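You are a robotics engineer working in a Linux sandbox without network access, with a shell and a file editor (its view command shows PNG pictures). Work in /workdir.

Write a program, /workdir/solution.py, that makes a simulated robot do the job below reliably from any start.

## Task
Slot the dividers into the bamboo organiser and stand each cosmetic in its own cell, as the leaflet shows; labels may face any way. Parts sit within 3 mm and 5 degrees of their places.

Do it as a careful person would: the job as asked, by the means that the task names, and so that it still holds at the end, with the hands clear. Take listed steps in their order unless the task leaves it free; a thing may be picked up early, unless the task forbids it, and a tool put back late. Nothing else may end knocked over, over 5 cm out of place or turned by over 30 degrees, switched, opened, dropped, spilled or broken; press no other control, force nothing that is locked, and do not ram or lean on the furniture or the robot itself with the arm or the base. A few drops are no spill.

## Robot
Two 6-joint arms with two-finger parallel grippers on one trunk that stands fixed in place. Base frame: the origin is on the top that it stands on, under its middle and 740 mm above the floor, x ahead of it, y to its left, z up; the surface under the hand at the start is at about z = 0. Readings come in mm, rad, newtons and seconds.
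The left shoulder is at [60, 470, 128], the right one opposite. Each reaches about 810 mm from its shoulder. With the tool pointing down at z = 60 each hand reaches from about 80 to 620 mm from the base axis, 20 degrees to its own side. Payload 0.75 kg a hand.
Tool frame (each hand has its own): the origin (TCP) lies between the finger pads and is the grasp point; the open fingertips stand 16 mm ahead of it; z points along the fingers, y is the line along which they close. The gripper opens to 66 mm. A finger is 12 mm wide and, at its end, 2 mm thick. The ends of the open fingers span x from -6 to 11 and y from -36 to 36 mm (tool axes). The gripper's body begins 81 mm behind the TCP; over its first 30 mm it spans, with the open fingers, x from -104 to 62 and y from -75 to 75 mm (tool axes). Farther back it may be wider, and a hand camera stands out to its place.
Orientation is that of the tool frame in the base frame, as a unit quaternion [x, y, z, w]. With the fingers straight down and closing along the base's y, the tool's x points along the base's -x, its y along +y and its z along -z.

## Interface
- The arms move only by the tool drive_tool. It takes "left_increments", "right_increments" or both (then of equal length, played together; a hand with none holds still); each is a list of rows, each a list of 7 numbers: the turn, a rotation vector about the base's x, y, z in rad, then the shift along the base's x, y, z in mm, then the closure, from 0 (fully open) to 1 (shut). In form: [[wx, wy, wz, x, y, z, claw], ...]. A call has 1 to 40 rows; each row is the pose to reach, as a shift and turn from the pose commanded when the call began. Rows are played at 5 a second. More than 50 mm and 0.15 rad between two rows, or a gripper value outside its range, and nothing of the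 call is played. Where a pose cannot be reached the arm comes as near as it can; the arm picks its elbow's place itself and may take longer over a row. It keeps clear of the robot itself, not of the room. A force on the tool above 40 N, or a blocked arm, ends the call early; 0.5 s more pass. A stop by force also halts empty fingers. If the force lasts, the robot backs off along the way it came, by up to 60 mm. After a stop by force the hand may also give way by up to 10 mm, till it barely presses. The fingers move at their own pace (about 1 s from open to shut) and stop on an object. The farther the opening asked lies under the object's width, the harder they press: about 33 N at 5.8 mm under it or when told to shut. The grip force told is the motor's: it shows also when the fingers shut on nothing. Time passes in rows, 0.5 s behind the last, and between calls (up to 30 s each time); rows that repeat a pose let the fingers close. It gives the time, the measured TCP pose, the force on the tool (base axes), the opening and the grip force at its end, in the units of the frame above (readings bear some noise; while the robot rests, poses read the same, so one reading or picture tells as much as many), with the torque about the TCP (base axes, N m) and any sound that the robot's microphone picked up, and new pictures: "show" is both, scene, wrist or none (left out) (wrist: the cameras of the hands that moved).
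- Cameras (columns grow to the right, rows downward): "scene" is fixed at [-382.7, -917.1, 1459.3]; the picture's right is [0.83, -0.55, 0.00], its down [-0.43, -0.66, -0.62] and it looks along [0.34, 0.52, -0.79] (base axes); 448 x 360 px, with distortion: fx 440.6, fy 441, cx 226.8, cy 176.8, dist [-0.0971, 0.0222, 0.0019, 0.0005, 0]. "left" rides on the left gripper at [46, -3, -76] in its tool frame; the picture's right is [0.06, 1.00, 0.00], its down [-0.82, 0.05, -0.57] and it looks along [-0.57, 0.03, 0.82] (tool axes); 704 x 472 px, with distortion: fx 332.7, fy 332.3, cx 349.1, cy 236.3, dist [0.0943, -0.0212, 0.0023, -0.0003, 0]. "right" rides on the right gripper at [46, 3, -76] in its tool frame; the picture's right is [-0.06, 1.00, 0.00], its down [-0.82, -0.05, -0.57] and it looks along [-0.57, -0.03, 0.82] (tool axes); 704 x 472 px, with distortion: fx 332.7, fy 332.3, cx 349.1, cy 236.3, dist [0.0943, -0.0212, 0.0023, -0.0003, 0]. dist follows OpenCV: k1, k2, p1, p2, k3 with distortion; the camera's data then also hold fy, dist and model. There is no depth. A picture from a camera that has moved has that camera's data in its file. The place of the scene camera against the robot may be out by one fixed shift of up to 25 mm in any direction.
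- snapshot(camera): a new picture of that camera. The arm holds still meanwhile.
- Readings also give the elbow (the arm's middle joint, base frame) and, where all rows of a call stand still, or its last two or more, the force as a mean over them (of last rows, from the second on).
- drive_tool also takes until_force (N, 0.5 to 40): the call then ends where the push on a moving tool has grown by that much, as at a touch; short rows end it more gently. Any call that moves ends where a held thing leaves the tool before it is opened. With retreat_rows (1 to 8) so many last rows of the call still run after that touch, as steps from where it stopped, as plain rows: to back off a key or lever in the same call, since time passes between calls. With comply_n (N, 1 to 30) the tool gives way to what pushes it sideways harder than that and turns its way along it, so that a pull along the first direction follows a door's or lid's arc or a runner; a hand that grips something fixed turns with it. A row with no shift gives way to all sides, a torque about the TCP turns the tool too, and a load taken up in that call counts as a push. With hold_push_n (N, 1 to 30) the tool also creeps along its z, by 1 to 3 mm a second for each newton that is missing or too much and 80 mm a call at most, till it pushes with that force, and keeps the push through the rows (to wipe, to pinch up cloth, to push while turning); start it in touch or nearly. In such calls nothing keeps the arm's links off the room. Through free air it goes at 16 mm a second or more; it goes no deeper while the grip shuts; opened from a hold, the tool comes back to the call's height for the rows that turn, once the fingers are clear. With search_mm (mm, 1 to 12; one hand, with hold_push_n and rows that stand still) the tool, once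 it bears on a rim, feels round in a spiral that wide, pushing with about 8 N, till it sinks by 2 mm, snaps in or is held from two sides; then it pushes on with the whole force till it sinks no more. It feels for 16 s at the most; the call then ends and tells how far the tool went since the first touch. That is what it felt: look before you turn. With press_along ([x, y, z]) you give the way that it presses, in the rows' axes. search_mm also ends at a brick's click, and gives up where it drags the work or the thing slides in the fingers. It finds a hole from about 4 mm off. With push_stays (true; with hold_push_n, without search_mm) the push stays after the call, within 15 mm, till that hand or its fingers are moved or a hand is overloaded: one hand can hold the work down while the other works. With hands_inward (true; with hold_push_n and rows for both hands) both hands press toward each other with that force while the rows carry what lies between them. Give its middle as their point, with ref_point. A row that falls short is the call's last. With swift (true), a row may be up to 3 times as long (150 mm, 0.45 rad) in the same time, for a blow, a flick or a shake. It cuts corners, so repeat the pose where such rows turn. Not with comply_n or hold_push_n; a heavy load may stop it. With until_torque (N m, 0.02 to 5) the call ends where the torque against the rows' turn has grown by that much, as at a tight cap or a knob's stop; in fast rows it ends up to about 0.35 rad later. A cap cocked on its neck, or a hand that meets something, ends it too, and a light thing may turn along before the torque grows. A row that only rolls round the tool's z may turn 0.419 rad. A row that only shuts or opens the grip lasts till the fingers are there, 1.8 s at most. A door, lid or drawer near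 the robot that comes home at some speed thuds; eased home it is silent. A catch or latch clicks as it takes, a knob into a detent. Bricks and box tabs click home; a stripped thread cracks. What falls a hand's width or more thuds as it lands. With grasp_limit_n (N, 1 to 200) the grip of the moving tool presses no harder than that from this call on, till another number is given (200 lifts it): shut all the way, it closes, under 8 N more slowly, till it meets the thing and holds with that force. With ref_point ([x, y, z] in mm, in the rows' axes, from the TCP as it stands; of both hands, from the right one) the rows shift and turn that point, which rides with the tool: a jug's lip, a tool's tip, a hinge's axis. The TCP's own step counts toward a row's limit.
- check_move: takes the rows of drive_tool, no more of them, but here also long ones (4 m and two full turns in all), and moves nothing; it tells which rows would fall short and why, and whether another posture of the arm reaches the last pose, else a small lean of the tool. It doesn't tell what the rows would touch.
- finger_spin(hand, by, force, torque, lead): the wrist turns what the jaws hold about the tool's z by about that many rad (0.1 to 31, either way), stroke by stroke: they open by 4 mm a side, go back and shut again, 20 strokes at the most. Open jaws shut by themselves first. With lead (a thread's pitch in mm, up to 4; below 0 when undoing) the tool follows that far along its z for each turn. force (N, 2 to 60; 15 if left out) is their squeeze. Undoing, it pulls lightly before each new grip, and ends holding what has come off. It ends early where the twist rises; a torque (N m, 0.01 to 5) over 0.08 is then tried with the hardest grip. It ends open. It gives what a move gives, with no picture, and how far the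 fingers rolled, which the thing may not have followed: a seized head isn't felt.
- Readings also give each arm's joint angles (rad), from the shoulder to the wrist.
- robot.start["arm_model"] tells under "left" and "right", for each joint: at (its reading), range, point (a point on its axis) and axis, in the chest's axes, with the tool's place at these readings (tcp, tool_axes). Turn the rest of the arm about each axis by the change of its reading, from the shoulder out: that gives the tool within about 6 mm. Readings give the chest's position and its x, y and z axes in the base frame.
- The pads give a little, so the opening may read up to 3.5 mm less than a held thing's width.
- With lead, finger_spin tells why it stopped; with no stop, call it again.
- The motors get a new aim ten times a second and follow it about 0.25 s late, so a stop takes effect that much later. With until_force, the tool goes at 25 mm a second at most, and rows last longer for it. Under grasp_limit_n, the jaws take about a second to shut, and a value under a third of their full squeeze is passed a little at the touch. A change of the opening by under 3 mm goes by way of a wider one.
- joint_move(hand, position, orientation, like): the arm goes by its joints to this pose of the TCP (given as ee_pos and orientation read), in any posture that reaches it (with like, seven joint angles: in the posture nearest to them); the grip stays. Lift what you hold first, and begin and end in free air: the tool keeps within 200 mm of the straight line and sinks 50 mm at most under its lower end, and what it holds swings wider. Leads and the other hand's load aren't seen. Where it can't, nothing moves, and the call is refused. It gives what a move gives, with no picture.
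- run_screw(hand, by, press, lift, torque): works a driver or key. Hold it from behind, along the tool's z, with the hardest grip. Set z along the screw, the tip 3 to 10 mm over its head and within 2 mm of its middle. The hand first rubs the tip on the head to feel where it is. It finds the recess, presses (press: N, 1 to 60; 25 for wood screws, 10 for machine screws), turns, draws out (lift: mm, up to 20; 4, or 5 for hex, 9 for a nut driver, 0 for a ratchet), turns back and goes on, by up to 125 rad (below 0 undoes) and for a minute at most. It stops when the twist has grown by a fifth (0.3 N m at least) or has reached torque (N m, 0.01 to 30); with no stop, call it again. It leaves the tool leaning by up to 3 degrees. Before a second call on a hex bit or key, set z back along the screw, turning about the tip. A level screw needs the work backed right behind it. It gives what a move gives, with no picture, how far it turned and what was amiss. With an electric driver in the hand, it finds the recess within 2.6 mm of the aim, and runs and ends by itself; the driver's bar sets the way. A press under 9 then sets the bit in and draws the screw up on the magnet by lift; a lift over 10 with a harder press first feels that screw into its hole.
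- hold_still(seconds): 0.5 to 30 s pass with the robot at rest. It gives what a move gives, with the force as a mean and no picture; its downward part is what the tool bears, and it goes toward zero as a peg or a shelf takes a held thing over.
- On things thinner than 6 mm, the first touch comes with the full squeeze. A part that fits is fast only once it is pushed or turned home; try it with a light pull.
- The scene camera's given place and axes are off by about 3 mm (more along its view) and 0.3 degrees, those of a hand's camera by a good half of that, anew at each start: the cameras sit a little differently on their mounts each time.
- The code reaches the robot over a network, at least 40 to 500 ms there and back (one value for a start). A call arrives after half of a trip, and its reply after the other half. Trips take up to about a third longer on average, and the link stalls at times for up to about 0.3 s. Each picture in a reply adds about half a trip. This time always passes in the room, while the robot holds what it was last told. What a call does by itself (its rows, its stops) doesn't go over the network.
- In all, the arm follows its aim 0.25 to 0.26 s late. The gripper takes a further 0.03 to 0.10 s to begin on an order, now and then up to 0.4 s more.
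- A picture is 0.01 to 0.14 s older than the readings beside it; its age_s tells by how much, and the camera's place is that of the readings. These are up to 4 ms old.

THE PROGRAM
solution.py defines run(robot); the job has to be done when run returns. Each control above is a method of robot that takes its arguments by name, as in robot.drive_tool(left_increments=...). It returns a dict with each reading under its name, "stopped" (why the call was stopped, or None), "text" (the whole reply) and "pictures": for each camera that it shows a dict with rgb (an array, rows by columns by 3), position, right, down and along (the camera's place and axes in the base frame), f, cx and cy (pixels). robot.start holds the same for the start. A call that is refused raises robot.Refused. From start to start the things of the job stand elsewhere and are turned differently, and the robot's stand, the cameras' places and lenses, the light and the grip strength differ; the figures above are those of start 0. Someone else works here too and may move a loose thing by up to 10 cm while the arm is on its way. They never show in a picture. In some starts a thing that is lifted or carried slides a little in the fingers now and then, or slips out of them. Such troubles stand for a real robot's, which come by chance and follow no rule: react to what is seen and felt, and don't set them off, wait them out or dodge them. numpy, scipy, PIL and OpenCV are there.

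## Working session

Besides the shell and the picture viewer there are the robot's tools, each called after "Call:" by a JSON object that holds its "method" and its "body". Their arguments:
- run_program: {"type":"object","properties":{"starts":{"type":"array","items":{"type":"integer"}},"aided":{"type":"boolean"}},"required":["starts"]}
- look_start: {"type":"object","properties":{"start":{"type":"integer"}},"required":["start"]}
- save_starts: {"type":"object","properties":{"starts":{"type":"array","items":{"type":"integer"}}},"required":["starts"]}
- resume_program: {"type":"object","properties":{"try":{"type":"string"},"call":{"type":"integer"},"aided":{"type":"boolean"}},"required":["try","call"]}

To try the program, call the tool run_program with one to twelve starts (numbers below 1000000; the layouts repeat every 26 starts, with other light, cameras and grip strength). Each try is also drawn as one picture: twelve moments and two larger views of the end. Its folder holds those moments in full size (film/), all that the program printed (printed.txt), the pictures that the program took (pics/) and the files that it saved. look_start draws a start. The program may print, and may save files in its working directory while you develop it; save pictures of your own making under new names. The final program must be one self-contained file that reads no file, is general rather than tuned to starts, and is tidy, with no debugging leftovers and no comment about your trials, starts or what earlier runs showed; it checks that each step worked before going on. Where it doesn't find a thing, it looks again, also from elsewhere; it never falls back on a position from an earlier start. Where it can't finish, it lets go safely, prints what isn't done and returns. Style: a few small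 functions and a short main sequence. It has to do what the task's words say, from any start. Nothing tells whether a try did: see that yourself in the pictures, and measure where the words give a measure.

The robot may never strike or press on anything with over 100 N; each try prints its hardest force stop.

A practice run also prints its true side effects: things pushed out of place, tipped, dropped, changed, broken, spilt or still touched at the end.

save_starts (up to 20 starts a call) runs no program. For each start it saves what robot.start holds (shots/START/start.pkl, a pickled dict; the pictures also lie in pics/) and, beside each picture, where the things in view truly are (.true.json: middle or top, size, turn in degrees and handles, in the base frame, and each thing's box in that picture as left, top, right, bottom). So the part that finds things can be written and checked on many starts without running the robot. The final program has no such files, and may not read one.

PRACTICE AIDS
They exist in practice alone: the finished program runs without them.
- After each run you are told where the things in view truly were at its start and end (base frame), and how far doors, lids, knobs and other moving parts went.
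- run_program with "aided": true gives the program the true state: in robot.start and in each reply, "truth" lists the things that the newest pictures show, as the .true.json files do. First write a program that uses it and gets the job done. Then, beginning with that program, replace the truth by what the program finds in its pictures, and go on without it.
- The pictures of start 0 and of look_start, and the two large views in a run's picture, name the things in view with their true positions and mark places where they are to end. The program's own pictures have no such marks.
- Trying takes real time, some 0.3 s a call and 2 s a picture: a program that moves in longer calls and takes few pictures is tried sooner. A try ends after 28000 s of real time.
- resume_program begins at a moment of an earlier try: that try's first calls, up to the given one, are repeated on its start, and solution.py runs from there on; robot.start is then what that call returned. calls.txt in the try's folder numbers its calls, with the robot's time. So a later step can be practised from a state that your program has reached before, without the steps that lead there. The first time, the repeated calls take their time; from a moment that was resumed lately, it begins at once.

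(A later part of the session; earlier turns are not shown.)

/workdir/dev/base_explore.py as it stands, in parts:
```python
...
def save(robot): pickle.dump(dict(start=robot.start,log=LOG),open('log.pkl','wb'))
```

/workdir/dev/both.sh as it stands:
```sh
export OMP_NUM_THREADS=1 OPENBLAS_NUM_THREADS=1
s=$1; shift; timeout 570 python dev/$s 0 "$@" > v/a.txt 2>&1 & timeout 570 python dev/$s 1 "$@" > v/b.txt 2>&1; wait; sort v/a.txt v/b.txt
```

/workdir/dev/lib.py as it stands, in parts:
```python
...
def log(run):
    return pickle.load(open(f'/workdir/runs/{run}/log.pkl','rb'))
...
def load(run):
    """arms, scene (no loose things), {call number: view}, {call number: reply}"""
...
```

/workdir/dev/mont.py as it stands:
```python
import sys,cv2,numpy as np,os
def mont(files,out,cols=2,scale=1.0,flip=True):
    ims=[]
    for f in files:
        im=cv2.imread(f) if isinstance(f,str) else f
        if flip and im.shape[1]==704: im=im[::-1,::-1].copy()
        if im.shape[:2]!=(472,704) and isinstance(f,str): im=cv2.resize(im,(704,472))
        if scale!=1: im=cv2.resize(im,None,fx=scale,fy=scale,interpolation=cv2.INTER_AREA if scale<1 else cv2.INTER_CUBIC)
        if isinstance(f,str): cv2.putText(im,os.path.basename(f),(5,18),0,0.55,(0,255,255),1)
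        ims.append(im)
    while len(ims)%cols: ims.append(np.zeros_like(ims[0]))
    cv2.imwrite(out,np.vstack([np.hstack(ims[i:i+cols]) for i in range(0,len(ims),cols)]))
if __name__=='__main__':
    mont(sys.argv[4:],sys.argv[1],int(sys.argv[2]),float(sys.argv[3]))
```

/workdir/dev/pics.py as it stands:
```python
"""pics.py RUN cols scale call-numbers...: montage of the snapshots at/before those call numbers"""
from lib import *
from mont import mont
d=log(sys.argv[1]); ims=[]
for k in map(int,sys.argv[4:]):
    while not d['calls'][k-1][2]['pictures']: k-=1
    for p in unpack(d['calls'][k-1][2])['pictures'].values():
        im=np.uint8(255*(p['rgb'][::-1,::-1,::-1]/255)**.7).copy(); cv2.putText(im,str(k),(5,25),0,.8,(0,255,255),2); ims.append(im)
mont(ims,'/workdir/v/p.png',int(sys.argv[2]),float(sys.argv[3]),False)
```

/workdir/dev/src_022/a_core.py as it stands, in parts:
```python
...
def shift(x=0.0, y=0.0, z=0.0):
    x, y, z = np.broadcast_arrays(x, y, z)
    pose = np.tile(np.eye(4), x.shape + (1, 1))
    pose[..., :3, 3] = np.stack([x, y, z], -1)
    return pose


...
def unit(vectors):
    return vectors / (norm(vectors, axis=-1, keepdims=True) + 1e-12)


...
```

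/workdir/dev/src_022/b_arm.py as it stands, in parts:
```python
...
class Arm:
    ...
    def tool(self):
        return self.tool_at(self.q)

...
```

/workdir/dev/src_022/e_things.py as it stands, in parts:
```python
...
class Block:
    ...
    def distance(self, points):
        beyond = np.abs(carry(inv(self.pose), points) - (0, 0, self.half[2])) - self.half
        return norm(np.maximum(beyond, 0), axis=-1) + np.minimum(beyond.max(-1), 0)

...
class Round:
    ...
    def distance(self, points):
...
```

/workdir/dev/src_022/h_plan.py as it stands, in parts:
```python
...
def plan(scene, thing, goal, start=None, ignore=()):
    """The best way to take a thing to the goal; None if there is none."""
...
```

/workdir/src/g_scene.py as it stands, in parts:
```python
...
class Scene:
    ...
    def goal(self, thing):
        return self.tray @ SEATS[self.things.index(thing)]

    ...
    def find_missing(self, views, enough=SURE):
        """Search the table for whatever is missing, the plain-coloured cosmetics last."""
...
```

Call:
{"method": "run_program", "body": {"starts": [130,131,132,136,140,141,144,147,149,150]}}

```text
start 130: the program ran to its end; ended at 1494 s after 655 calls; force stops 0; side effects: none; picture: runs/023_start130/film.png
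truly, at the start (base frame, mm): long divider middle [203.0, 263.0, 26.0], turned -90.0 degrees; long divider middle [257.0, 263.0, 26.0], turned -90.0 degrees; short divider middle [311.0, 263.0, 26.0], turned -90.0 degrees; short divider middle [365.0, 263.0, 26.0], turned -90.0 degrees; short divider middle [419.0, 263.0, 26.0], turned -90.0 degrees; primer bottle middle [329.0, -229.0, 58.0], turned 86.0 degrees; face mist middle [216.0, -402.0, 54.0], turned 23.0 degrees; lip gloss middle [347.0, -297.0, 57.0], turned -90.0 degrees; kabuki brush middle [116.0, -39.0, 46.0], turned -19.0 degrees; red lipstick middle [108.0, -104.0, 38.0], turned 119.0 degrees; pink lipstick middle [157.0, 74.0, 38.0], turned 67.0 degrees; orange lipstick middle [188.0, 123.0, 46.0], turned -39.0 degrees; blush stick middle [247.0, -174.0, 43.0], turned -34.0 degrees; blue nail varnish middle [97.0, -261.0, 14.0], turned -93.0 degrees; green nail varnish middle [432.0, -302.0, 45.0], turned 120.0 degrees; yellow nail varnish middle [333.0, -151.0, 45.0], turned 14.0 degrees
truly, at the end (base frame, mm): long divider middle [315.0, 27.0, 34.0], turned -88.0 degrees; long divider middle [271.0, 26.0, 34.0], turned 92.0 degrees; short divider middle [293.0, 26.0, 34.0], turned -178.0 degrees; short divider middle [294.0, -18.0, 34.0], turned -178.0 degrees; short divider middle [291.0, 70.0, 34.0], turned 2.0 degrees; primer bottle middle [335.0, 94.0, 66.0], turned 22.0 degrees; face mist middle [336.0, 49.0, 70.0], turned 176.0 degrees; lip gloss middle [339.0, 6.0, 65.0], turned -178.0 degrees; kabuki brush middle [340.0, -37.0, 62.0], turned 43.0 degrees; red lipstick middle [290.0, 92.0, 54.0], turned -119.0 degrees; pink lipstick middle [291.0, 47.0, 54.0], turned -110.0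 degrees; orange lipstick middle [293.0, 5.0, 54.0], turned 22.0 degrees; blush stick middle [296.0, -38.0, 51.0], turned -17.0 degrees; blue nail varnish middle [247.0, 91.0, 53.0], turned -175.0 degrees; green nail varnish middle [249.0, 47.0, 53.0], turned 33.0 degrees; yellow nail varnish middle [250.0, 3.0, 53.0], turned -10.0 degrees
Trouble: dropped primer [326. -35. 244.]
Trouble: dropped yellow nail varnish [ 339. -151.  155.]
Done.
calls 655 pics 175 cpu 146 real 2392

start 131: the program ran to its end; ended at 1565 s after 642 calls; force stops 0; side effects: none; picture: runs/023_start131/film.png
truly, at the start (base frame, mm): long divider middle [253.0, 263.0, 26.0], turned -90.0 degrees; long divider middle [307.0, 263.0, 26.0], turned -90.0 degrees; short divider middle [361.0, 263.0, 26.0], turned -90.0 degrees; short divider middle [415.0, 263.0, 26.0], turned -90.0 degrees; short divider middle [469.0, 263.0, 26.0], turned -90.0 degrees; primer bottle middle [152.0, -273.0, 50.0], turned -135.0 degrees; face mist middle [226.0, -32.0, 62.0], turned -153.0 degrees; lip gloss middle [397.0, -297.0, 57.0], turned -90.0 degrees; kabuki brush middle [498.0, 35.0, 54.0], turned -153.0 degrees; red lipstick middle [509.0, -296.0, 46.0], turned 127.0 degrees; pink lipstick middle [283.0, -387.0, 11.0], turned 179.0 degrees; orange lipstick middle [464.0, -119.0, 46.0], turned -99.0 degrees; blush stick middle [478.0, -45.0, 43.0], turned -177.0 degrees; blue nail varnish middle [224.0, -94.0, 45.0], turned 77.0 degrees; green nail varnish middle [159.0, -383.0, 37.0], turned -121.0 degrees; yellow nail varnish middle [163.0, -211.0, 37.0], turned -141.0 degrees
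truly, at the end (base frame, mm): long divider middle [365.0, 22.0, 34.0], turned -91.0 degrees; long divider middle [321.0, 23.0, 34.0], turned 89.0 degrees; short divider middle [342.0, -22.0, 34.0], turned -1.0 degrees; short divider middle [343.0, 22.0, 34.0], turned 179.0 degrees; short divider middle [344.0, 66.0, 34.0], turned 179.0 degrees; primer bottle middle [387.0, 89.0, 66.0], turned 104.0 degrees; face mist middle [388.0, 45.0, 70.0], turned -77.0 degrees; lip gloss middle [388.0, 1.0, 65.0], turned -119.0 degrees; kabuki brush middle [386.0, -44.0, 62.0], turned -169.0 degrees; red lipstick middle [342.0, 88.0, 54.0], turned 7.0 degrees; pink lipstick middle [344.0, 46.0, 54.0], turned -15.0 degrees; orange lipstick middle [343.0, 1.0, 54.0], turned -144.0 degrees; blush stick middle [343.0, -43.0, 51.0], turned -147.0 degrees; blue nail varnish middle [301.0, 90.0, 53.0], turned -133.0 degrees; green nail varnish middle [298.0, 46.0, 53.0], turned 51.0 degrees; yellow nail varnish middle [299.0, 1.0, 53.0], turned -141.0 degrees
Trouble: dropped pink lipstick [ 282. -383.   80.]
Trouble: dropped green nail varnish [ 164. -375.  151.]
Done.
calls 642 pics 171 cpu 178 real 2415

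start 132: the program ran to its end; ended at 1705 s after 690 calls; force stops 0; side effects: none; picture: runs/023_start132/film.png
truly, at the start (base frame, mm): long divider middle [253.0, 263.0, 26.0], turned -90.0 degrees; long divider middle [307.0, 263.0, 26.0], turned -90.0 degrees; short divider middle [361.0, 263.0, 26.0], turned -90.0 degrees; short divider middle [415.0, 263.0, 26.0], turned -90.0 degrees; short divider middle [469.0, 263.0, 26.0], turned -90.0 degrees; primer bottle middle [481.0, -141.0, 58.0], turned 111.0 degrees; face mist middle [458.0, 34.0, 62.0], turned -39.0 degrees; lip gloss middle [397.0, -297.0, 57.0], turned -90.0 degrees; kabuki brush middle [446.0, -379.0, 40.0], turned 51.0 degrees; red lipstick middle [190.0, 104.0, 38.0], turned -163.0 degrees; pink lipstick middle [301.0, -234.0, 46.0], turned 45.0 degrees; orange lipstick middle [457.0, -78.0, 46.0], turned -179.0 degrees; blush stick middle [168.0, -113.0, 35.0], turned -57.0 degrees; blue nail varnish middle [347.0, -112.0, 45.0], turned -114.0 degrees; green nail varnish middle [234.0, -392.0, 37.0], turned -47.0 degrees; yellow nail varnish middle [359.0, -258.0, 45.0], turned -88.0 degrees
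truly, at the end (base frame, mm): long divider middle [362.0, 22.0, 34.0], turned 90.0 degrees; long divider middle [318.0, 23.0, 34.0], turned -90.0 degrees; short divider middle [339.0, 22.0, 34.0], turned 0.0 degrees; short divider middle [340.0, -22.0, 34.0], turned -1.0 degrees; short divider middle [340.0, 66.0, 34.0], turned 0.0 degrees; primer bottle middle [384.0, 88.0, 66.0], turned -175.0 degrees; face mist middle [383.0, 45.0, 70.0], turned -133.0 degrees; lip gloss middle [384.0, 1.0, 65.0], turned 59.0 degrees; kabuki brush middle [383.0, -45.0, 62.0], turned -127.0 degrees; red lipstick middle [340.0, 88.0, 54.0], turned 0.0 degrees; pink lipstick middle [341.0, 45.0, 54.0], turned 15.0 degrees; orange lipstick middle [339.0, 2.0, 54.0], turned 105.0 degrees; blush stick middle [339.0, -43.0, 51.0], turned 160.0 degrees; blue nail varnish middle [297.0, 88.0, 53.0], turned -160.0 degrees; green nail varnish middle [295.0, 45.0, 53.0], turned 72.0 degrees; yellow nail varnish middle [297.0, 1.0, 53.0], turned 47.0 degrees
Trouble: dropped lip gloss [ 398. -300.  155.]
Trouble: dropped blush stick [252. -39. 253.]
Done.
calls 690 pics 179 cpu 129 real 2763

start 136: the program ran to its end; ended at 2545 s after 993 calls; force stops 0; side effects: none; picture: runs/023_start136/film.png
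truly, at the start (base frame, mm): long divider middle [203.0, 313.0, 26.0], turned -90.0 degrees; long divider middle [257.0, 313.0, 26.0], turned -90.0 degrees; short divider middle [311.0, 313.0, 26.0], turned -90.0 degrees; short divider middle [365.0, 313.0, 26.0], turned -90.0 degrees; short divider middle [419.0, 313.0, 26.0], turned -90.0 degrees; primer bottle middle [407.0, 94.0, 58.0], turned -2.0 degrees; face mist middle [454.0, -173.0, 62.0], turned -127.0 degrees; lip gloss middle [347.0, -247.0, 57.0], turned -90.0 degrees; kabuki brush middle [100.0, -66.0, 46.0], turned 144.0 degrees; red lipstick middle [486.0, 103.0, 36.0], turned 23.0 degrees; pink lipstick middle [125.0, 38.0, 38.0], turned -81.0 degrees; orange lipstick middle [248.0, -92.0, 46.0], turned -79.0 degrees; blue nail varnish middle [375.0, -63.0, 45.0], turned -61.0 degrees; green nail varnish middle [387.0, -313.0, 37.0], turned -8.0 degrees; yellow nail varnish middle [114.0, -315.0, 37.0], turned 120.0 degrees; bamboo organiser middle [295.0, 68.0, 28.0], turned -90.0 degrees
truly, at the end (base frame, mm): long divider middle [310.0, 72.0, 34.0], turned 88.0 degrees; long divider middle [265.0, 73.0, 34.0], turned -92.0 degrees; short divider middle [286.0, 28.0, 34.0], turned -2.0 degrees; short divider middle [288.0, 72.0, 34.0], turned 178.0 degrees; short divider middle [289.0, 116.0, 34.0], turned 0.0 degrees; primer bottle middle [333.0, 136.0, 66.0], turned -4.0 degrees; face mist middle [333.0, 92.0, 70.0], turned -130.0 degrees; lip gloss middle [330.0, 48.0, 65.0], turned -62.0 degrees; kabuki brush middle [328.0, 5.0, 62.0], turned 67.0 degrees; red lipstick middle [289.0, 137.0, 54.0], turned 23.0 degrees; pink lipstick middle [297.0, 103.0, 54.0], turned 69.0 degrees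; orange lipstick middle [285.0, 50.0, 54.0], turned -96.0 degrees; blush stick middle [284.0, 6.0, 51.0], turned 8.0 degrees; blue nail varnish middle [245.0, 139.0, 53.0], turned -61.0 degrees; green nail varnish middle [244.0, 96.0, 53.0], turned 171.0 degrees; yellow nail varnish middle [242.0, 52.0, 53.0], turned -11.0 degrees
Trouble: there is no way to move the pink lipstick
Trouble: there is no way to move the pink lipstick
Trouble: there is no way to move the pink lipstick
Trouble: dropped blue nail varnish [238. 149. 226.]
Trouble: dropped yellow nail varnish [ 130. -253.  257.]
Trouble: there is no way to move the pink lipstick
Trouble: there is no way to move the pink lipstick
Trouble: there is no way to move the pink lipstick
Trouble: there is no way to move the pink lipstick
Trouble: there is no way to move the pink lipstick
Trouble: there is no way to move the pink lipstick
Trouble: there is no way to move the pink lipstick
Trouble: there is no way to move the pink lipstick
Not done: pink lipstick.
calls 993 pics 326 cpu 404 real 3866

start 140: the program ran to its end; ended at 3028 s after 1234 calls; force stops 0; side effects: none; picture: runs/023_start140/film.png
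truly, at the start (base frame, mm): long divider middle [203.0, 313.0, 26.0], turned -90.0 degrees; long divider middle [257.0, 313.0, 26.0], turned -90.0 degrees; short divider middle [311.0, 313.0, 26.0], turned -90.0 degrees; short divider middle [365.0, 313.0, 26.0], turned -90.0 degrees; short divider middle [419.0, 313.0, 26.0], turned -90.0 degrees; primer bottle middle [502.0, -192.0, 50.0], turned -99.0 degrees; face mist middle [344.0, 196.0, 62.0], turned 47.0 degrees; lip gloss middle [347.0, -247.0, 57.0], turned -90.0 degrees; kabuki brush middle [180.0, -260.0, 54.0], turned 42.0 degrees; red lipstick middle [223.0, -358.0, 38.0], turned 54.0 degrees; pink lipstick middle [412.0, -77.0, 46.0], turned -169.0 degrees; orange lipstick middle [87.0, 140.0, 38.0], turned -109.0 degrees; blush stick middle [430.0, 30.0, 43.0], turned -127.0 degrees; blue nail varnish middle [305.0, -330.0, 37.0], turned 8.0 degrees; green nail varnish middle [95.0, -101.0, 14.0], turned -91.0 degrees; yellow nail varnish middle [215.0, -157.0, 45.0], turned -145.0 degrees
truly, at the end (base frame, mm): long divider middle [292.0, 70.0, 34.0], turned 89.0 degrees; long divider middle [248.0, 71.0, 34.0], turned -92.0 degrees; short divider middle [269.0, 27.0, 34.0], turned 179.0 degrees; short divider middle [271.0, 114.0, 34.0], turned -2.0 degrees; short divider middle [270.0, 71.0, 34.0], turned 179.0 degrees; primer bottle middle [316.0, 136.0, 66.0], turned 130.0 degrees; face mist middle [313.0, 93.0, 70.0], turned 63.0 degrees; lip gloss middle [314.0, 49.0, 65.0], turned -92.0 degrees; kabuki brush middle [314.0, 4.0, 62.0], turned 116.0 degrees; red lipstick middle [272.0, 139.0, 54.0], turned 166.0 degrees; pink lipstick middle [269.0, 93.0, 54.0], turned -171.0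 degrees; orange lipstick middle [270.0, 50.0, 54.0], turned -54.0 degrees; blush stick middle [267.0, 6.0, 51.0], turned 16.0 degrees; blue nail varnish middle [228.0, 140.0, 53.0], turned 127.0 degrees; green nail varnish middle [227.0, 94.0, 53.0], turned 107.0 degrees; yellow nail varnish middle [226.0, 50.0, 53.0], turned -26.0 degrees
Trouble: the short divider does not go in
Trouble: dropped primer [304. 121. 182.]
Trouble: dropped red lipstick [ 222. -352.  204.]
Trouble: the pink lipstick is not where it was
Done.
calls 1234 pics 312 cpu 280 real 4501

start 141: the program ran to its end; ended at 1543 s after 676 calls; force stops 0; side effects: none; picture: runs/023_start141/film.png
truly, at the start (base frame, mm): long divider middle [253.0, 263.0, 26.0], turned -90.0 degrees; long divider middle [307.0, 263.0, 26.0], turned -90.0 degrees; short divider middle [361.0, 263.0, 26.0], turned -90.0 degrees; short divider middle [415.0, 263.0, 26.0], turned -90.0 degrees; short divider middle [469.0, 263.0, 26.0], turned -90.0 degrees; primer bottle middle [480.0, -4.0, 58.0], turned 54.0 degrees; face mist middle [476.0, -239.0, 62.0], turned 60.0 degrees; lip gloss middle [397.0, -297.0, 57.0], turned -90.0 degrees; kabuki brush middle [311.0, -380.0, 46.0], turned 91.0 degrees; red lipstick middle [352.0, -285.0, 46.0], turned -104.0 degrees; pink lipstick middle [468.0, -317.0, 46.0], turned 159.0 degrees; orange lipstick middle [529.0, -236.0, 38.0], turned -14.0 degrees; blush stick middle [222.0, 45.0, 43.0], turned 46.0 degrees; blue nail varnish middle [408.0, -115.0, 45.0], turned 14.0 degrees; green nail varnish middle [238.0, -36.0, 45.0], turned -153.0 degrees; yellow nail varnish middle [381.0, -385.0, 14.0], turned -11.0 degrees
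truly, at the end (base frame, mm): long divider middle [368.0, 22.0, 34.0], turned -90.0 degrees; long divider middle [324.0, 21.0, 34.0], turned -90.0 degrees; short divider middle [346.0, 21.0, 34.0], turned -180.0 degrees; short divider middle [346.0, -22.0, 34.0], turned 1.0 degrees; short divider middle [346.0, 65.0, 34.0], turned 0.0 degrees; primer bottle middle [389.0, 88.0, 66.0], turned 39.0 degrees; face mist middle [391.0, 44.0, 70.0], turned 70.0 degrees; lip gloss middle [390.0, 1.0, 65.0], turned -131.0 degrees; kabuki brush middle [389.0, -44.0, 62.0], turned 180.0 degrees; red lipstick middle [345.0, 86.0, 54.0], turned -134.0 degrees; pink lipstick middle [346.0, 44.0, 54.0], turned 99.0 degrees; orange lipstick middle [346.0, 0.0, 54.0], turned -59.0 degrees; blush stick middle [345.0, -45.0, 51.0], turned 92.0 degrees; blue nail varnish middle [302.0, 87.0, 53.0], turned -148.0 degrees; green nail varnish middle [302.0, 44.0, 53.0], turned -123.0 degrees; yellow nail varnish middle [303.0, -1.0, 53.0], turned 42.0 degrees
Trouble: dropped lip gloss [ 399. -299.  153.]
Trouble: dropped blue nail varnish [ 416. -123.  129.]
Done.
calls 676 pics 176 cpu 124 real 2428

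start 144: the program ran to its end; ended at 1797 s after 703 calls; force stops 0; side effects: none; picture: runs/023_start144/film.png
truly, at the start (base frame, mm): long divider middle [253.0, 313.0, 26.0], turned -90.0 degrees; long divider middle [307.0, 313.0, 26.0], turned -90.0 degrees; short divider middle [361.0, 313.0, 26.0], turned -90.0 degrees; short divider middle [415.0, 313.0, 26.0], turned -90.0 degrees; short divider middle [469.0, 313.0, 26.0], turned -90.0 degrees; primer bottle middle [104.0, -206.0, 50.0], turned 119.0 degrees; face mist middle [166.0, -4.0, 15.0], turned -90.0 degrees; lip gloss middle [397.0, -247.0, 57.0], turned -90.0 degrees; kabuki brush middle [203.0, 64.0, 46.0], turned -66.0 degrees; red lipstick middle [89.0, -58.0, 38.0], turned 66.0 degrees; pink lipstick middle [120.0, 26.0, 38.0], turned 173.0 degrees; orange lipstick middle [238.0, -269.0, 46.0], turned -58.0 degrees; blush stick middle [401.0, -90.0, 43.0], turned 75.0 degrees; blue nail varnish middle [342.0, -320.0, 37.0], turned -90.0 degrees; green nail varnish middle [124.0, 175.0, 37.0], turned 96.0 degrees; yellow nail varnish middle [231.0, -168.0, 45.0], turned -19.0 degrees
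truly, at the end (base frame, mm): long divider middle [364.0, 71.0, 34.0], turned -91.0 degrees; long divider middle [320.0, 72.0, 34.0], turned -91.0 degrees; short divider middle [341.0, 27.0, 34.0], turned -1.0 degrees; short divider middle [341.0, 71.0, 34.0], turned -1.0 degrees; short divider middle [343.0, 115.0, 34.0], turned 179.0 degrees; primer bottle middle [388.0, 135.0, 66.0], turned 151.0 degrees; face mist middle [386.0, 93.0, 70.0], turned 57.0 degrees; lip gloss middle [385.0, 50.0, 65.0], turned -60.0 degrees; kabuki brush middle [385.0, 4.0, 62.0], turned 54.0 degrees; red lipstick middle [343.0, 137.0, 54.0], turned -130.0 degrees; pink lipstick middle [342.0, 93.0, 54.0], turned -23.0 degrees; orange lipstick middle [343.0, 50.0, 54.0], turned -43.0 degrees; blush stick middle [339.0, 7.0, 51.0], turned -15.0 degrees; blue nail varnish middle [299.0, 138.0, 53.0], turned -1.0 degrees; green nail varnish middle [299.0, 93.0, 53.0], turned -114.0 degrees; yellow nail varnish middle [298.0, 50.0, 53.0], turned 46.0 degrees
Trouble: the face mist is not where it was
Trouble: dropped blush stick [391. -85. 124.]
Trouble: dropped yellow nail varnish [246.  35. 248.]
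Done.
calls 703 pics 191 cpu 207 real 2860

start 147: the program ran to its end; ended at 1790 s after 747 calls; force stops 0; side effects: none; picture: runs/023_start147/film.png
truly, at the start (base frame, mm): long divider middle [253.0, 263.0, 26.0], turned -90.0 degrees; long divider middle [307.0, 263.0, 26.0], turned -90.0 degrees; short divider middle [361.0, 263.0, 26.0], turned -90.0 degrees; short divider middle [415.0, 263.0, 26.0], turned -90.0 degrees; short divider middle [469.0, 263.0, 26.0], turned -90.0 degrees; primer bottle middle [491.0, -29.0, 58.0], turned -105.0 degrees; face mist middle [456.0, 55.0, 62.0], turned -4.0 degrees; lip gloss middle [397.0, -297.0, 57.0], turned -90.0 degrees; kabuki brush middle [265.0, -122.0, 54.0], turned -70.0 degrees; red lipstick middle [178.0, 104.0, 38.0], turned -74.0 degrees; pink lipstick middle [141.0, -106.0, 38.0], turned 21.0 degrees; orange lipstick middle [436.0, -267.0, 46.0], turned 160.0 degrees; blush stick middle [283.0, -197.0, 43.0], turned 88.0 degrees; blue nail varnish middle [359.0, -389.0, 31.0], turned 18.0 degrees; green nail varnish middle [176.0, -333.0, 37.0], turned 157.0 degrees; yellow nail varnish middle [412.0, -390.0, 34.0], turned -12.0 degrees
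truly, at the end (base frame, mm): long divider middle [360.0, 20.0, 34.0], turned 89.0 degrees; long divider middle [315.0, 21.0, 34.0], turned 89.0 degrees; short divider middle [337.0, -23.0, 34.0], turned -1.0 degrees; short divider middle [337.0, 21.0, 34.0], turned -1.0 degrees; short divider middle [338.0, 64.0, 34.0], turned 179.0 degrees; primer bottle middle [383.0, 85.0, 66.0], turned -61.0 degrees; face mist middle [381.0, 42.0, 70.0], turned -21.0 degrees; lip gloss middle [382.0, -1.0, 65.0], turned -61.0 degrees; kabuki brush middle [381.0, -44.0, 62.0], turned -7.0 degrees; red lipstick middle [338.0, 88.0, 54.0], turned 90.0 degrees; pink lipstick middle [336.0, 44.0, 54.0], turned -175.0 degrees; orange lipstick middle [338.0, -2.0, 54.0], turned 84.0 degrees; blush stick middle [337.0, -44.0, 51.0], turned 56.0 degrees; blue nail varnish middle [292.0, 88.0, 53.0], turned 121.0 degrees; green nail varnish middle [294.0, 44.0, 53.0], turned 51.0 degrees; yellow nail varnish middle [294.0, 0.0, 53.0], turned 74.0 degrees
Trouble: dropped face mist [428.  45. 212.]
Trouble: the left arm stopped short (out of reach)
Trouble: dropped kabuki brush [379. -43. 154.]
Trouble: the right arm stopped short (stopped in row 13 (right hand): the held thing left the tool; the commanded pose is now the measured one)
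Done.
calls 747 pics 195 cpu 187 real 2747

start 149: the program ran to its end; ended at 1576 s after 681 calls; force stops 0; side effects: none; picture: runs/023_start149/film.png
truly, at the start (base frame, mm): long divider middle [253.0, 313.0, 26.0], turned -90.0 degrees; long divider middle [307.0, 313.0, 26.0], turned -90.0 degrees; short divider middle [361.0, 313.0, 26.0], turned -90.0 degrees; short divider middle [415.0, 313.0, 26.0], turned -90.0 degrees; short divider middle [469.0, 313.0, 26.0], turned -90.0 degrees; primer bottle middle [250.0, -364.0, 16.0], turned -1.0 degrees; face mist middle [202.0, 33.0, 54.0], turned 102.0 degrees; lip gloss middle [397.0, -247.0, 57.0], turned -90.0 degrees; kabuki brush middle [121.0, 71.0, 46.0], turned 146.0 degrees; red lipstick middle [364.0, -187.0, 46.0], turned -112.0 degrees; orange lipstick middle [164.0, 201.0, 38.0], turned -33.0 degrees; blush stick middle [163.0, -24.0, 35.0], turned 52.0 degrees; blue nail varnish middle [484.0, -53.0, 45.0], turned 118.0 degrees; green nail varnish middle [232.0, -126.0, 45.0], turned -38.0 degrees; yellow nail varnish middle [473.0, 37.0, 45.0], turned 104.0 degrees; bamboo organiser middle [345.0, 68.0, 28.0], turned -90.0 degrees
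truly, at the end (base frame, mm): long divider middle [364.0, 72.0, 34.0], turned -91.0 degrees; long divider middle [320.0, 73.0, 34.0], turned -91.0 degrees; short divider middle [341.0, 29.0, 34.0], turned 178.0 degrees; short divider middle [342.0, 73.0, 34.0], turned -2.0 degrees; short divider middle [343.0, 116.0, 34.0], turned -1.0 degrees; primer bottle middle [387.0, 138.0, 66.0], turned 73.0 degrees; face mist middle [386.0, 94.0, 70.0], turned 176.0 degrees; lip gloss middle [385.0, 50.0, 65.0], turned -76.0 degrees; kabuki brush middle [384.0, 5.0, 62.0], turned 160.0 degrees; red lipstick middle [342.0, 139.0, 54.0], turned -93.0 degrees; pink lipstick middle [342.0, 95.0, 54.0], turned 25.0 degrees; orange lipstick middle [341.0, 50.0, 54.0], turned -35.0 degrees; blush stick middle [340.0, 6.0, 51.0], turned 20.0 degrees; blue nail varnish middle [300.0, 140.0, 53.0], turned 58.0 degrees; green nail varnish middle [298.0, 95.0, 53.0], turned -9.0 degrees; yellow nail varnish middle [297.0, 51.0, 53.0], turned 163.0 degrees
Trouble: dropped red lipstick [326. 136. 148.]
Trouble: dropped pink lipstick [ 458. -204.  204.]
Done.
calls 681 pics 177 cpu 291 real 2570

start 150: the program ran to its end; ended at 1580 s after 680 calls; force stops 0; side effects: none; picture: runs/023_start150/film.png
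truly, at the start (base frame, mm): long divider middle [253.0, 313.0, 26.0], turned -90.0 degrees; long divider middle [307.0, 313.0, 26.0], turned -90.0 degrees; short divider middle [361.0, 313.0, 26.0], turned -90.0 degrees; short divider middle [415.0, 313.0, 26.0], turned -90.0 degrees; short divider middle [469.0, 313.0, 26.0], turned -90.0 degrees; primer bottle middle [159.0, -12.0, 50.0], turned -8.0 degrees; face mist middle [503.0, -255.0, 62.0], turned -112.0 degrees; lip gloss middle [397.0, -247.0, 57.0], turned -90.0 degrees; kabuki brush middle [414.0, -62.0, 54.0], turned -151.0 degrees; red lipstick middle [468.0, -55.0, 46.0], turned 12.0 degrees; pink lipstick middle [92.0, 121.0, 11.0], turned -84.0 degrees; orange lipstick middle [567.0, -200.0, 38.0], turned 50.0 degrees; blush stick middle [173.0, -300.0, 35.0], turned -30.0 degrees; blue nail varnish middle [186.0, -238.0, 37.0], turned -160.0 degrees; green nail varnish middle [158.0, 149.0, 14.0], turned -101.0 degrees; yellow nail varnish middle [396.0, -189.0, 45.0], turned 158.0 degrees
truly, at the end (base frame, mm): long divider middle [365.0, 69.0, 34.0], turned 90.0 degrees; long divider middle [321.0, 70.0, 34.0], turned -90.0 degrees; short divider middle [343.0, 26.0, 34.0], turned 180.0 degrees; short divider middle [343.0, 69.0, 34.0], turned 179.0 degrees; short divider middle [342.0, 113.0, 34.0], turned 180.0 degrees; primer bottle middle [388.0, 134.0, 66.0], turned -11.0 degrees; face mist middle [387.0, 91.0, 70.0], turned -66.0 degrees; lip gloss middle [386.0, 48.0, 65.0], turned -76.0 degrees; kabuki brush middle [386.0, 5.0, 62.0], turned -31.0 degrees; red lipstick middle [343.0, 136.0, 54.0], turned 102.0 degrees; pink lipstick middle [342.0, 93.0, 54.0], turned 129.0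 degrees; orange lipstick middle [342.0, 48.0, 54.0], turned -10.0 degrees; blush stick middle [342.0, 5.0, 51.0], turned -74.0 degrees; blue nail varnish middle [299.0, 135.0, 53.0], turned 75.0 degrees; green nail varnish middle [300.0, 93.0, 53.0], turned 143.0 degrees; yellow nail varnish middle [298.0, 48.0, 53.0], turned -87.0 degrees
Trouble: dropped primer [389. 138. 205.]
Trouble: dropped blue nail varnish [ 184. -190.  265.]
Trouble: the right arm has no free way
Trouble: the right arm has no free way
Done.
calls 680 pics 200 cpu 203 real 2477
```

```bash
cd /workdir; awk '/MOVE pink/{f=1} f&&/TROUBLE/{print; exit} f' runs/023_start136/notes.txt | grep -v route | cut -c1-170; grep -E "PLACED|BLOCKED|TROUBLE" runs/023_start136/notes.txt | head -24 | cut -c1-110
```

```text
[310] MOVE pink lipstick [('left', 21)] 35.28 [124.89  39.56   0.  ] [287.67  95.79  16.  ] [ 0. 10. 10.]
[315] confirm pink lipstick 1.40 1.40 [-0.    0.    0.    0.76 -0.21 -0.  ]
[317] gripped pink lipstick 20.90 21.60 [ 0.01  0.12 -0.01  0.79 -0.17 -0.67] [ 1.2  0.9 -0.3]
[323] refit rim [-0.   -0.   -0.3  -0.66  0.6  -0.27] [0.   0.   0.1  0.25 0.28 0.28] [0.96]
[323] refit rim [-0.   -0.    0.07  0.34 -0.08 -0.04] [0.   0.   0.08 0.07 0.1  0.16] [0.74]
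[323] in hand pink lipstick [0.5  0.87] 0.64 7 [ -0.17 -13.23  -0.05  -3.61   0.11   1.46] 20.90
[323] watched [ -9.24   9.43   0.02 -14.08 -15.33  55.02] [ 2.3 -5.2  0.7]
[324] down [ 0.17  0.1  -0.06 -0.88 -0.78 43.7 ] [ 0.6 -1.6 -0.7]
[325] down [-0.04 -0.1   0.04 -0.29 -1.46 27.34] [ 2.8 -6.9  0.1]
[326] down [-0.17 -0.04 -0.1  -0.75 -1.04  2.05] [ 3.2 -8.1  0.2]
[327] settled [ 0.07 -0.19  0.16 -0.71  0.25  2.68] [-1.5  4.2 -3.1]
[331] refit rim [-0.   -0.   -0.07 -0.12  0.15 -0.17] [0.   0.   0.1  0.25 0.28 0.29] [0.97]
[331] refit rim [-0.   -0.    0.23 -0.22 -0.4   0.04] [0.   0.   0.08 0.07 0.11 0.13] [0.85]
[331] confirm pink lipstick 1.25 0.73 [-0.    0.   -0.    8.88  9.63  0.  ]
[331] PLACED pink lipstick True [-0.    0.   -0.    8.88  9.63  0.  ]
[331] TROUBLE there is no way to move the pink lipstick
[64] PLACED long divider True [ 0.11  0.    0.    0.85  0.01 -0.3 ]
[98] PLACED long divider True [ 0.11  0.    0.    0.27  0.   -0.98]
[138] PLACED short divider True [-0.01 -0.34 -0.    0.02  0.6  -1.6 ]
[166] PLACED short divider True [-0.   -0.18  0.   -0.   -0.01 -0.68]
[196] PLACED short divider True [ 0.01  0.35  0.    0.    0.02 -0.71]
[214] PLACED primer True [-0.   -0.    0.   -0.89  0.08 -0.  ]
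[236] PLACED face mist True [ 0.    0.   -0.    0.46 -0.35 -0.  ]
[263] PLACED lip gloss True [ 0.   -0.    0.   -1.4  -0.13  0.  ]
[284] PLACED kabuki brush True [ 0.   -0.   -0.   -1.24  0.65  0.  ]
[310] PLACED red lipstick True [-0.   -0.   -0.   -0.47  0.93 -0.  ]
[331] PLACED pink lipstick True [-0.    0.   -0.    8.88  9.63  0.  ]
[331] TROUBLE there is no way to move the pink lipstick
[388] PLACED red lipstick True [ 0.   -0.    0.    0.03  0.07 -0.  ]
[388] TROUBLE there is no way to move the pink lipstick
[426] TROUBLE there is no way to move the pink lipstick
[479] PLACED orange lipstick True [ 0.   -0.   -0.   -0.73  0.11  0.  ]
[510] PLACED blush stick True [-0.    0.   -0.   -1.67  0.22 -0.  ]
[522] TROUBLE dropped blue nail varnish [238. 149. 226.]
[582] PLACED blue nail varnish True [ 0.    0.   -0.   -2.7  -0.49 -0.  ]
[604] PLACED blue nail varnish True [ 0.   -0.    0.   -0.32  0.28 -0.  ]
[623] PLACED green nail varnish True [-0.    0.   -0.    0.12  0.49  0.  ]
[634] TROUBLE dropped yellow nail varnish [ 130. -253.  257.]
[701] PLACED yellow nail varnish True [ 0.   -0.    0.   -0.61  1.36 -0.  ]
[701] TROUBLE there is no way to move the pink lipstick
```

```bash
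cd /workdir; export OMP_NUM_THREADS=1 OPENBLAS_NUM_THREADS=1; grep -H "in hand" runs/01[789]_*/notes.txt runs/02[0-3]*/notes.txt | python -c "
import sys,re,numpy as np
n=0
for l in sys.stdin:
    v=np.array(re.findall(r'\[([^\]]*)\]',l)[-1].split(),float); n+=1
    if (np.abs(v[3:]).max()>4 or abs(v[1])>4) and 'divider' not in l: print(l.strip()[5:150].replace('/notes.txt',''))
print(n)"; python dev/pics.py 023_start136 4 .55 322 323 330 331
```

```text
017_start17:[434] in hand green nail varnish [0.42 0.55] 0.46 [-0.22 -0.83 -0.07 -1.29  0.45  6.41] 15.40
017_start17:[440] in hand green nail varnish [0.58 0.6 ] 0.46 [ 0.09 -6.29  0.04 -4.28 -0.2   9.83] 15.40
018_start26:[443] in hand orange lipstick [0.45 0.63] 0.50 105 [-0.09 -7.85  0.    2.2   0.57  3.31] 21.10
022_start15:[269] in hand face mist [0.71 0.71] 0.39 66 [-0.15 -0.3   0.07  5.55 -0.21 15.69] 19.80
022_start15:[678] in hand green nail varnish [0.55 0.75] 0.44 35 [ 0.09  0.82  0.02 -2.65 -0.22 11.2 ] 15.20
022_start15:[685] in hand green nail varnish [0.84 0.75] 0.59 4 [ 0.54 -0.26  0.09 -2.91 -0.4  10.47] 15.40
022_start60:[329] in hand kabuki brush [0.47 0.42] 0.41 105 [-0.14 -6.53 -0.01  1.03 -0.33 -2.32] 32.10
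022_start60:[462] in hand blush stick [0.72 0.82] 0.77 1 [-0.05  0.28 -0.02 -1.65  0.04  6.18] 27.40
023_start131:[395] in hand pink lipstick [0.69 0.63] 0.66 7 [-0.05  4.56  0.14 -1.01 -0.06  0.09] 20.70
023_start136:[226] in hand face mist [0.68 0.67] 0.55 7 [-0.27  2.79  0.15 -4.88  0.3   1.67] 19.70
023_start136:[299] in hand red lipstick [0.61 0.86] 0.28 34 [ 0.09 19.66  0.07 -0.62 -0.21  7.24] 20.90
023_start136:[323] in hand pink lipstick [0.5  0.87] 0.64 7 [ -0.17 -13.23  -0.05  -3.61   0.11   1.46] 20.90
023_start147:[560] in hand blue nail varnish [0.46 0.14] 0.22 105 [ 0.02  2.18 -0.18 -4.85 -0.27  6.84] 14.80
023_start149:[239] in hand primer [0.52 0.74] 0.56 76 [-0.11  5.04 -0.09 -1.28 -0.16  1.97] 24.80
885
```

View /workdir/v/p.png

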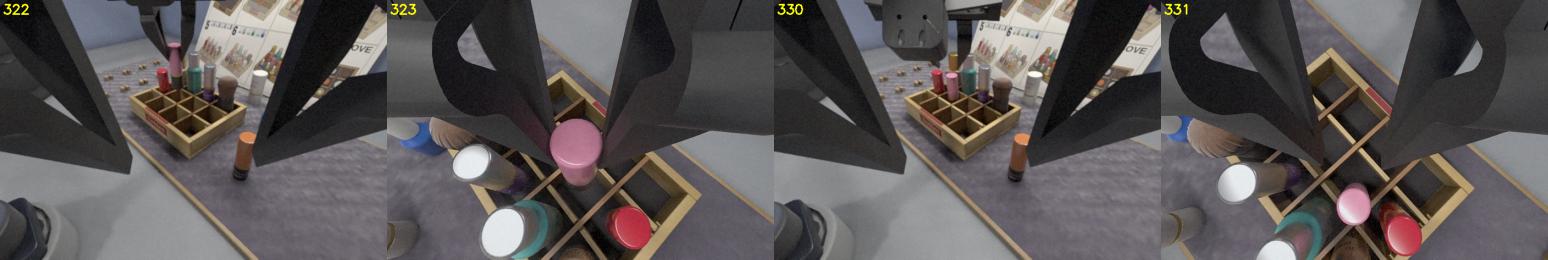

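```bash
cd /workdir; export OMP_NUM_THREADS=1 OPENBLAS_NUM_THREADS=1; cat > dev/r15.py <<'E'
from lib import *
import re
runs=sorted(r for r in os.listdir('/workdir/runs') if r[:3] in('018','022','023'))[int(sys.argv[1])::2]; out=[]
for run in runs:
    arms,S,V,R=load(run); last=None
    for l in open(f'/workdir/runs/{run}/notes.txt'):
        m=re.match(r'\[(\d+)\] (in hand|PLACED) (.*)',l)
        if not m or 'divider' in l: continue
        k=int(m[1]); br=re.findall(r'\[([^\]]*)\]',m[3]); v=np.array(br[-1].split(),float)
        if m[2]=='in hand': last=k,np.array(br[0].split(),float),v,m[3].split(' [')[0]
        elif last and len(last[1])==2:
            side,own=V[last[0]-1],V[last[0]]; d=unit((own.tool[:3,3]-side.camera[:3,3])[:2]); y=unit(own.tool[:2,1]); x=np.array([y[1],-y[0]])
            out.append((abs(d@y),v[3:5]@x,v[3:5]@y,*last[1],last[2][1],norm(own.tool[:3,3]-side.camera[:3,3]))); last=None
np.save(f'/workdir/v/ang{sys.argv[1]}.npy',out)
E
bash dev/both.sh r15.py; python - <<'E'
import numpy as np
a=np.vstack([np.load(f'/workdir/v/ang{k}.npy') for k in (0,1)]); ang=np.degrees(np.arcsin(np.clip(a[:,0],0,1)))
for lo in range(0,90,15):
    b=a[(ang>=lo)&(ang<lo+15)]; e=np.hypot(b[:,1],b[:,2])
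    print(lo,len(b),'med|x| %.2f med|y| %.2f  >2: %.2f side %.2f own %.2f med|rot| %.2f p90 %.2f dist %.0f'%(np.median(abs(b[:,1])),np.median(abs(b[:,2])),(e>2).mean(),b[:,3].mean(),b[:,4].mean(),np.median(abs(b[:,5])),np.percentile(abs(b[:,5]),90),b[:,6].mean()))
E
cat > dev/r16.py <<'E'
from lib import *
import lib
arms,S,V,R=load('023_start136'); S.find_missing(S.first)
for t in S.things: t.pose=S.goal(t)
for k in range(5,16)[int(sys.argv[1])::2]:
    t=S.things[k]; S.loose=S.things[:k+1] if sys.argv[2]=='0' else list(S.things); out=[]; r=20-t.profile[1][t.profile[0]<60].max()
    for x,y in [(1,1),(1,0),(1,-1),(0,-1),(-1,-1),(-1,0),(-1,1),(0,1)]:
        t.pose=S.goal(t)@shift(r*x,r*y); m=plan(S,t,S.goal(t)); s='%.0f'%m.score if m else 'X'
        if not m:
            near=sorted([o for o in S.loose[5:] if o is not t],key=lambda o:o.distance(t.pose[None,:3,3]+(0,0,40))[0])[:4]
            s+='('+''.join('1' if plan(S,t,S.goal(t),ignore=[o]) else '0' for o in near)+')'
        out.append(s)
    t.pose=S.goal(t); print('%02d'%k,t.name,*out,flush=True)
E
bash dev/both.sh r16.py 0;  bash dev/both.sh r16.py 1
```

```text
05 primer 42 42 42 42 42 42 42 42
06 face mist 43 43 43 43 43 43 43 43
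07 lip gloss 42 42 42 42 42 42 42 42
08 kabuki brush 42 42 42 42 42 42 42 42
09 red lipstick 41 39 38 41 41 41 41 41
10 pink lipstick 10 28 34 34 35 35 35 30
11 orange lipstick 24 30 36 36 37 37 36 30
12 blush stick 16 27 32 32 32 32 32 28
13 blue nail varnish 41 40 40 40 40 41 41 41
14 green nail varnish 35 35 38 38 38 38 38 36
15 yellow nail varnish 35 35 37 38 38 38 38 36
Still running in the background as job /tmp/bash_jobs.1000/4b3315dac9a8 (pid 9183).dev/both.sh: line 2:  9188 Killed                     timeout 570 python dev/$s 1 "$@" > v/b.txt 2>&1
Traceback (most recent call last):
  File "<stdin>", line 2, in <module>
FileNotFoundError: [Errno 2] No such file or directory: '/workdir/v/ang1.npy'
```

```bash
cd /workdir; sleep 45; cat /tmp/bash_jobs.1000/4b3315dac9a8/stdout | tail -11; free -g | head -2; cat > dev/r15.py <<'E'
from lib import *
import re
runs=sorted(r for r in os.listdir('/workdir/runs') if r[:3] in sys.argv[2].split(','))[int(sys.argv[1])::2]; out=[]
for run in runs:
    calls=log(run)['calls']; last=None; pic=lambda k:next(iter(calls[k-1][2]['pictures'].values()))
    for l in open(f'/workdir/runs/{run}/notes.txt'):
        m=re.match(r'\[(\d+)\] (in hand|PLACED) (.*)',l)
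        if not m or 'divider' in l: continue
        k=int(m[1]); br=re.findall(r'\[([^\]]*)\]',m[3]); v=np.array(br[-1].split(),float)
        if m[2]=='in hand': last=k,np.array(br[0].split(),float),v,m[3].split(' [')[0]
        elif last and len(last[1])==2:
            side,own=pic(last[0]-1),pic(last[0]); p=np.array(own['position'])+90*np.array(own['along']); d=unit((p-side['position'])[:2]); y=unit(np.array(own['right'])[:2]); x=np.array([y[1],-y[0]])
            out.append((abs(d@y),v[3:5]@x,v[3:5]@y,*last[1],last[2][1],norm(p-side['position']))); last=None
np.save(f'/workdir/v/ang{sys.argv[1]}.npy',out)
E
cat > dev/r15b.py <<'E'
import numpy as np
a=np.vstack([np.load(f'/workdir/v/ang{k}.npy') for k in (0,1)]); ang=np.degrees(np.arcsin(np.clip(a[:,0],0,1)))
for lo in range(0,90,15):
    b=a[(ang>=lo)&(ang<lo+15)]; e=np.hypot(b[:,1],b[:,2])
    if len(b): print(lo,len(b),'med|x| %.2f med|y| %.2f  >2: %.2f side %.2f own %.2f med|rot| %.2f p90 %.2f dist %.0f'%(np.median(abs(b[:,1])),np.median(abs(b[:,2])),(e>2).mean(),b[:,3].mean(),b[:,4].mean(),np.median(abs(b[:,5])),np.percentile(abs(b[:,5]),90),b[:,6].mean()))
E
bash dev/both.sh r15.py 018,022,023; python dev/r15b.py
```

```text
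05 primer 42 42 42 42 42 42 42 42
06 face mist 43 43 43 43 43 43 43 43
07 lip gloss 42 42 42 42 42 42 42 42
08 kabuki brush 42 42 42 42 42 42 42 42
09 red lipstick 41 39 38 41 41 41 41 41
10 pink lipstick 10 28 34 34 35 35 35 30
11 orange lipstick 24 30 36 36 37 37 36 30
12 blush stick 16 27 32 32 32 32 32 28
13 blue nail varnish 41 40 40 40 40 41 41 41
14 green nail varnish 35 35 38 38 38 38 38 36
15 yellow nail varnish 35 35 37 38 38 38 38 36
               total        used        free      shared  buff/cache   available
Mem:               3           2           1           0           0           1
0 28 med|x| 0.86 med|y| 0.55  >2: 0.32 side 0.71 own 0.71 med|rot| 0.42 p90 1.91 dist 342
15 25 med|x| 0.86 med|y| 0.54  >2: 0.32 side 0.70 own 0.68 med|rot| 0.28 p90 1.46 dist 327
30 49 med|x| 0.88 med|y| 0.61  >2: 0.20 side 0.70 own 0.68 med|rot| 0.51 p90 1.69 dist 331
45 58 med|x| 0.68 med|y| 0.87  >2: 0.21 side 0.67 own 0.57 med|rot| 0.63 p90 1.87 dist 325
60 73 med|x| 0.87 med|y| 0.58  >2: 0.16 side 0.68 own 0.64 med|rot| 0.50 p90 1.10 dist 296
75 105 med|x| 0.51 med|y| 0.50  >2: 0.10 side 0.70 own 0.69 med|rot| 0.36 p90 1.04 dist 293
```

```bash
cd /workdir; cat /tmp/bash_jobs.1000/4b3315dac9a8/stdout | tail -11 | cut -c1-120; grep -E "MOVE|PLACED|BLOCKED|TROUBLE" runs/023_start140/notes.txt | head -32 | cut -c1-130 | paste - - | cut -c1-250
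```

```text
05 primer 42 42 42 42 42 42 42 42
06 face mist 43 43 43 43 43 43 43 43
07 lip gloss 42 42 42 42 42 42 42 42
08 kabuki brush 42 42 42 42 42 42 42 42
09 red lipstick 41 39 38 41 41 41 41 41
10 pink lipstick 10 28 34 34 35 35 35 30
11 orange lipstick 24 30 36 36 37 37 36 30
12 blush stick 16 27 32 32 32 32 32 28
13 blue nail varnish 41 40 40 40 40 41 41 41
14 green nail varnish 35 35 38 38 38 38 38 36
15 yellow nail varnish 35 35 37 38 38 38 38 36
[36] MOVE long divider [('left', 4)] 39.22 [202.53 312.2    8.  ] [316.14  66.97  16.  ] [0. 0. 0.]	[64] PLACED long divider True [ 0.13  0.    0.    0.03  0.   -0.29]
[64] MOVE long divider [('left', 4)] 39.22 [256.5  312.25   8.  ] [271.43  68.27  16.  ] [0. 0. 0.]	[96] PLACED long divider True [ 0.04  0.    0.    0.15  0.   -0.7 ]
[96] MOVE short divider [('left', 4)] 34.39 [310.5  311.95   8.  ] [292.47  26.7   16.  ] [0. 0. 0.]	[127] PLACED short divider True [ 0.   -0.15  0.   -0.    0.52 -1.14]
[127] MOVE short divider [('left', 4)] 34.39 [418.72 312.27   8.  ] [292.15  71.21  16.  ] [0. 0. 0.]	[161] BLOCKED
[186] BLOCKED	[205] BLOCKED
[228] BLOCKED	[243] BLOCKED
[266] BLOCKED	[289] BLOCKED
[307] BLOCKED	[308] TROUBLE the short divider does not go in
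[349] MOVE short divider [('left', 36), ('right', 4)] 26.43 [263.87  61.3   54.16] [271.97  70.47  16.  ] [89.57  0.43  0.  ]	[396] BLOCKED
[429] PLACED short divider True [-0.02 -0.83  0.    0.02  0.73 -0.09]	[429] MOVE short divider [('left', 4)] 34.39 [363.81 311.73   8.  ] [270.3  114.42  16.  ] [0. 0. 0.]
[458] BLOCKED	[478] PLACED short divider True [-0.   -0.11 -0.   -0.01 -0.42 -0.48]
[478] MOVE primer [('right', 25)] 35.21 [ 500.49 -194.05    0.  ] [314.59 134.96  16.  ] [ 0. 30. 30.]	[492] TROUBLE dropped primer [304. 121. 182.]
[532] MOVE primer [('left', 25)] 26.43 [322.94 178.99  24.89] [314.85 135.29  16.  ] [90.43 30.43 60.  ]	[554] PLACED primer True [ 0.   -0.    0.   -2.19 -1.51 -0.  ]
[554] MOVE primer [('left', 25)] 42.35 [312.16 133.4   16.  ] [314.34 134.91  16.  ] [0. 0. 0.]	[573] PLACED primer True [-0.   -0.    0.   -0.42 -0.02 -0.  ]
[573] MOVE face mist [('left', 20)] 29.87 [339.2  218.01  23.53] [313.96  91.36  16.  ] [90.08 40.08 50.  ]	[593] PLACED face mist True [-0.   -0.    0.   -1.33 -1.86  0.  ]
[593] MOVE face mist [('left', 20)] 42.74 [312.39  90.19  16.  ] [313.72  92.05  16.  ] [0. 0. 0.]	[618] PLACED face mist True [ 0.   -0.    0.   -1.    2.11 -0.  ]
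```

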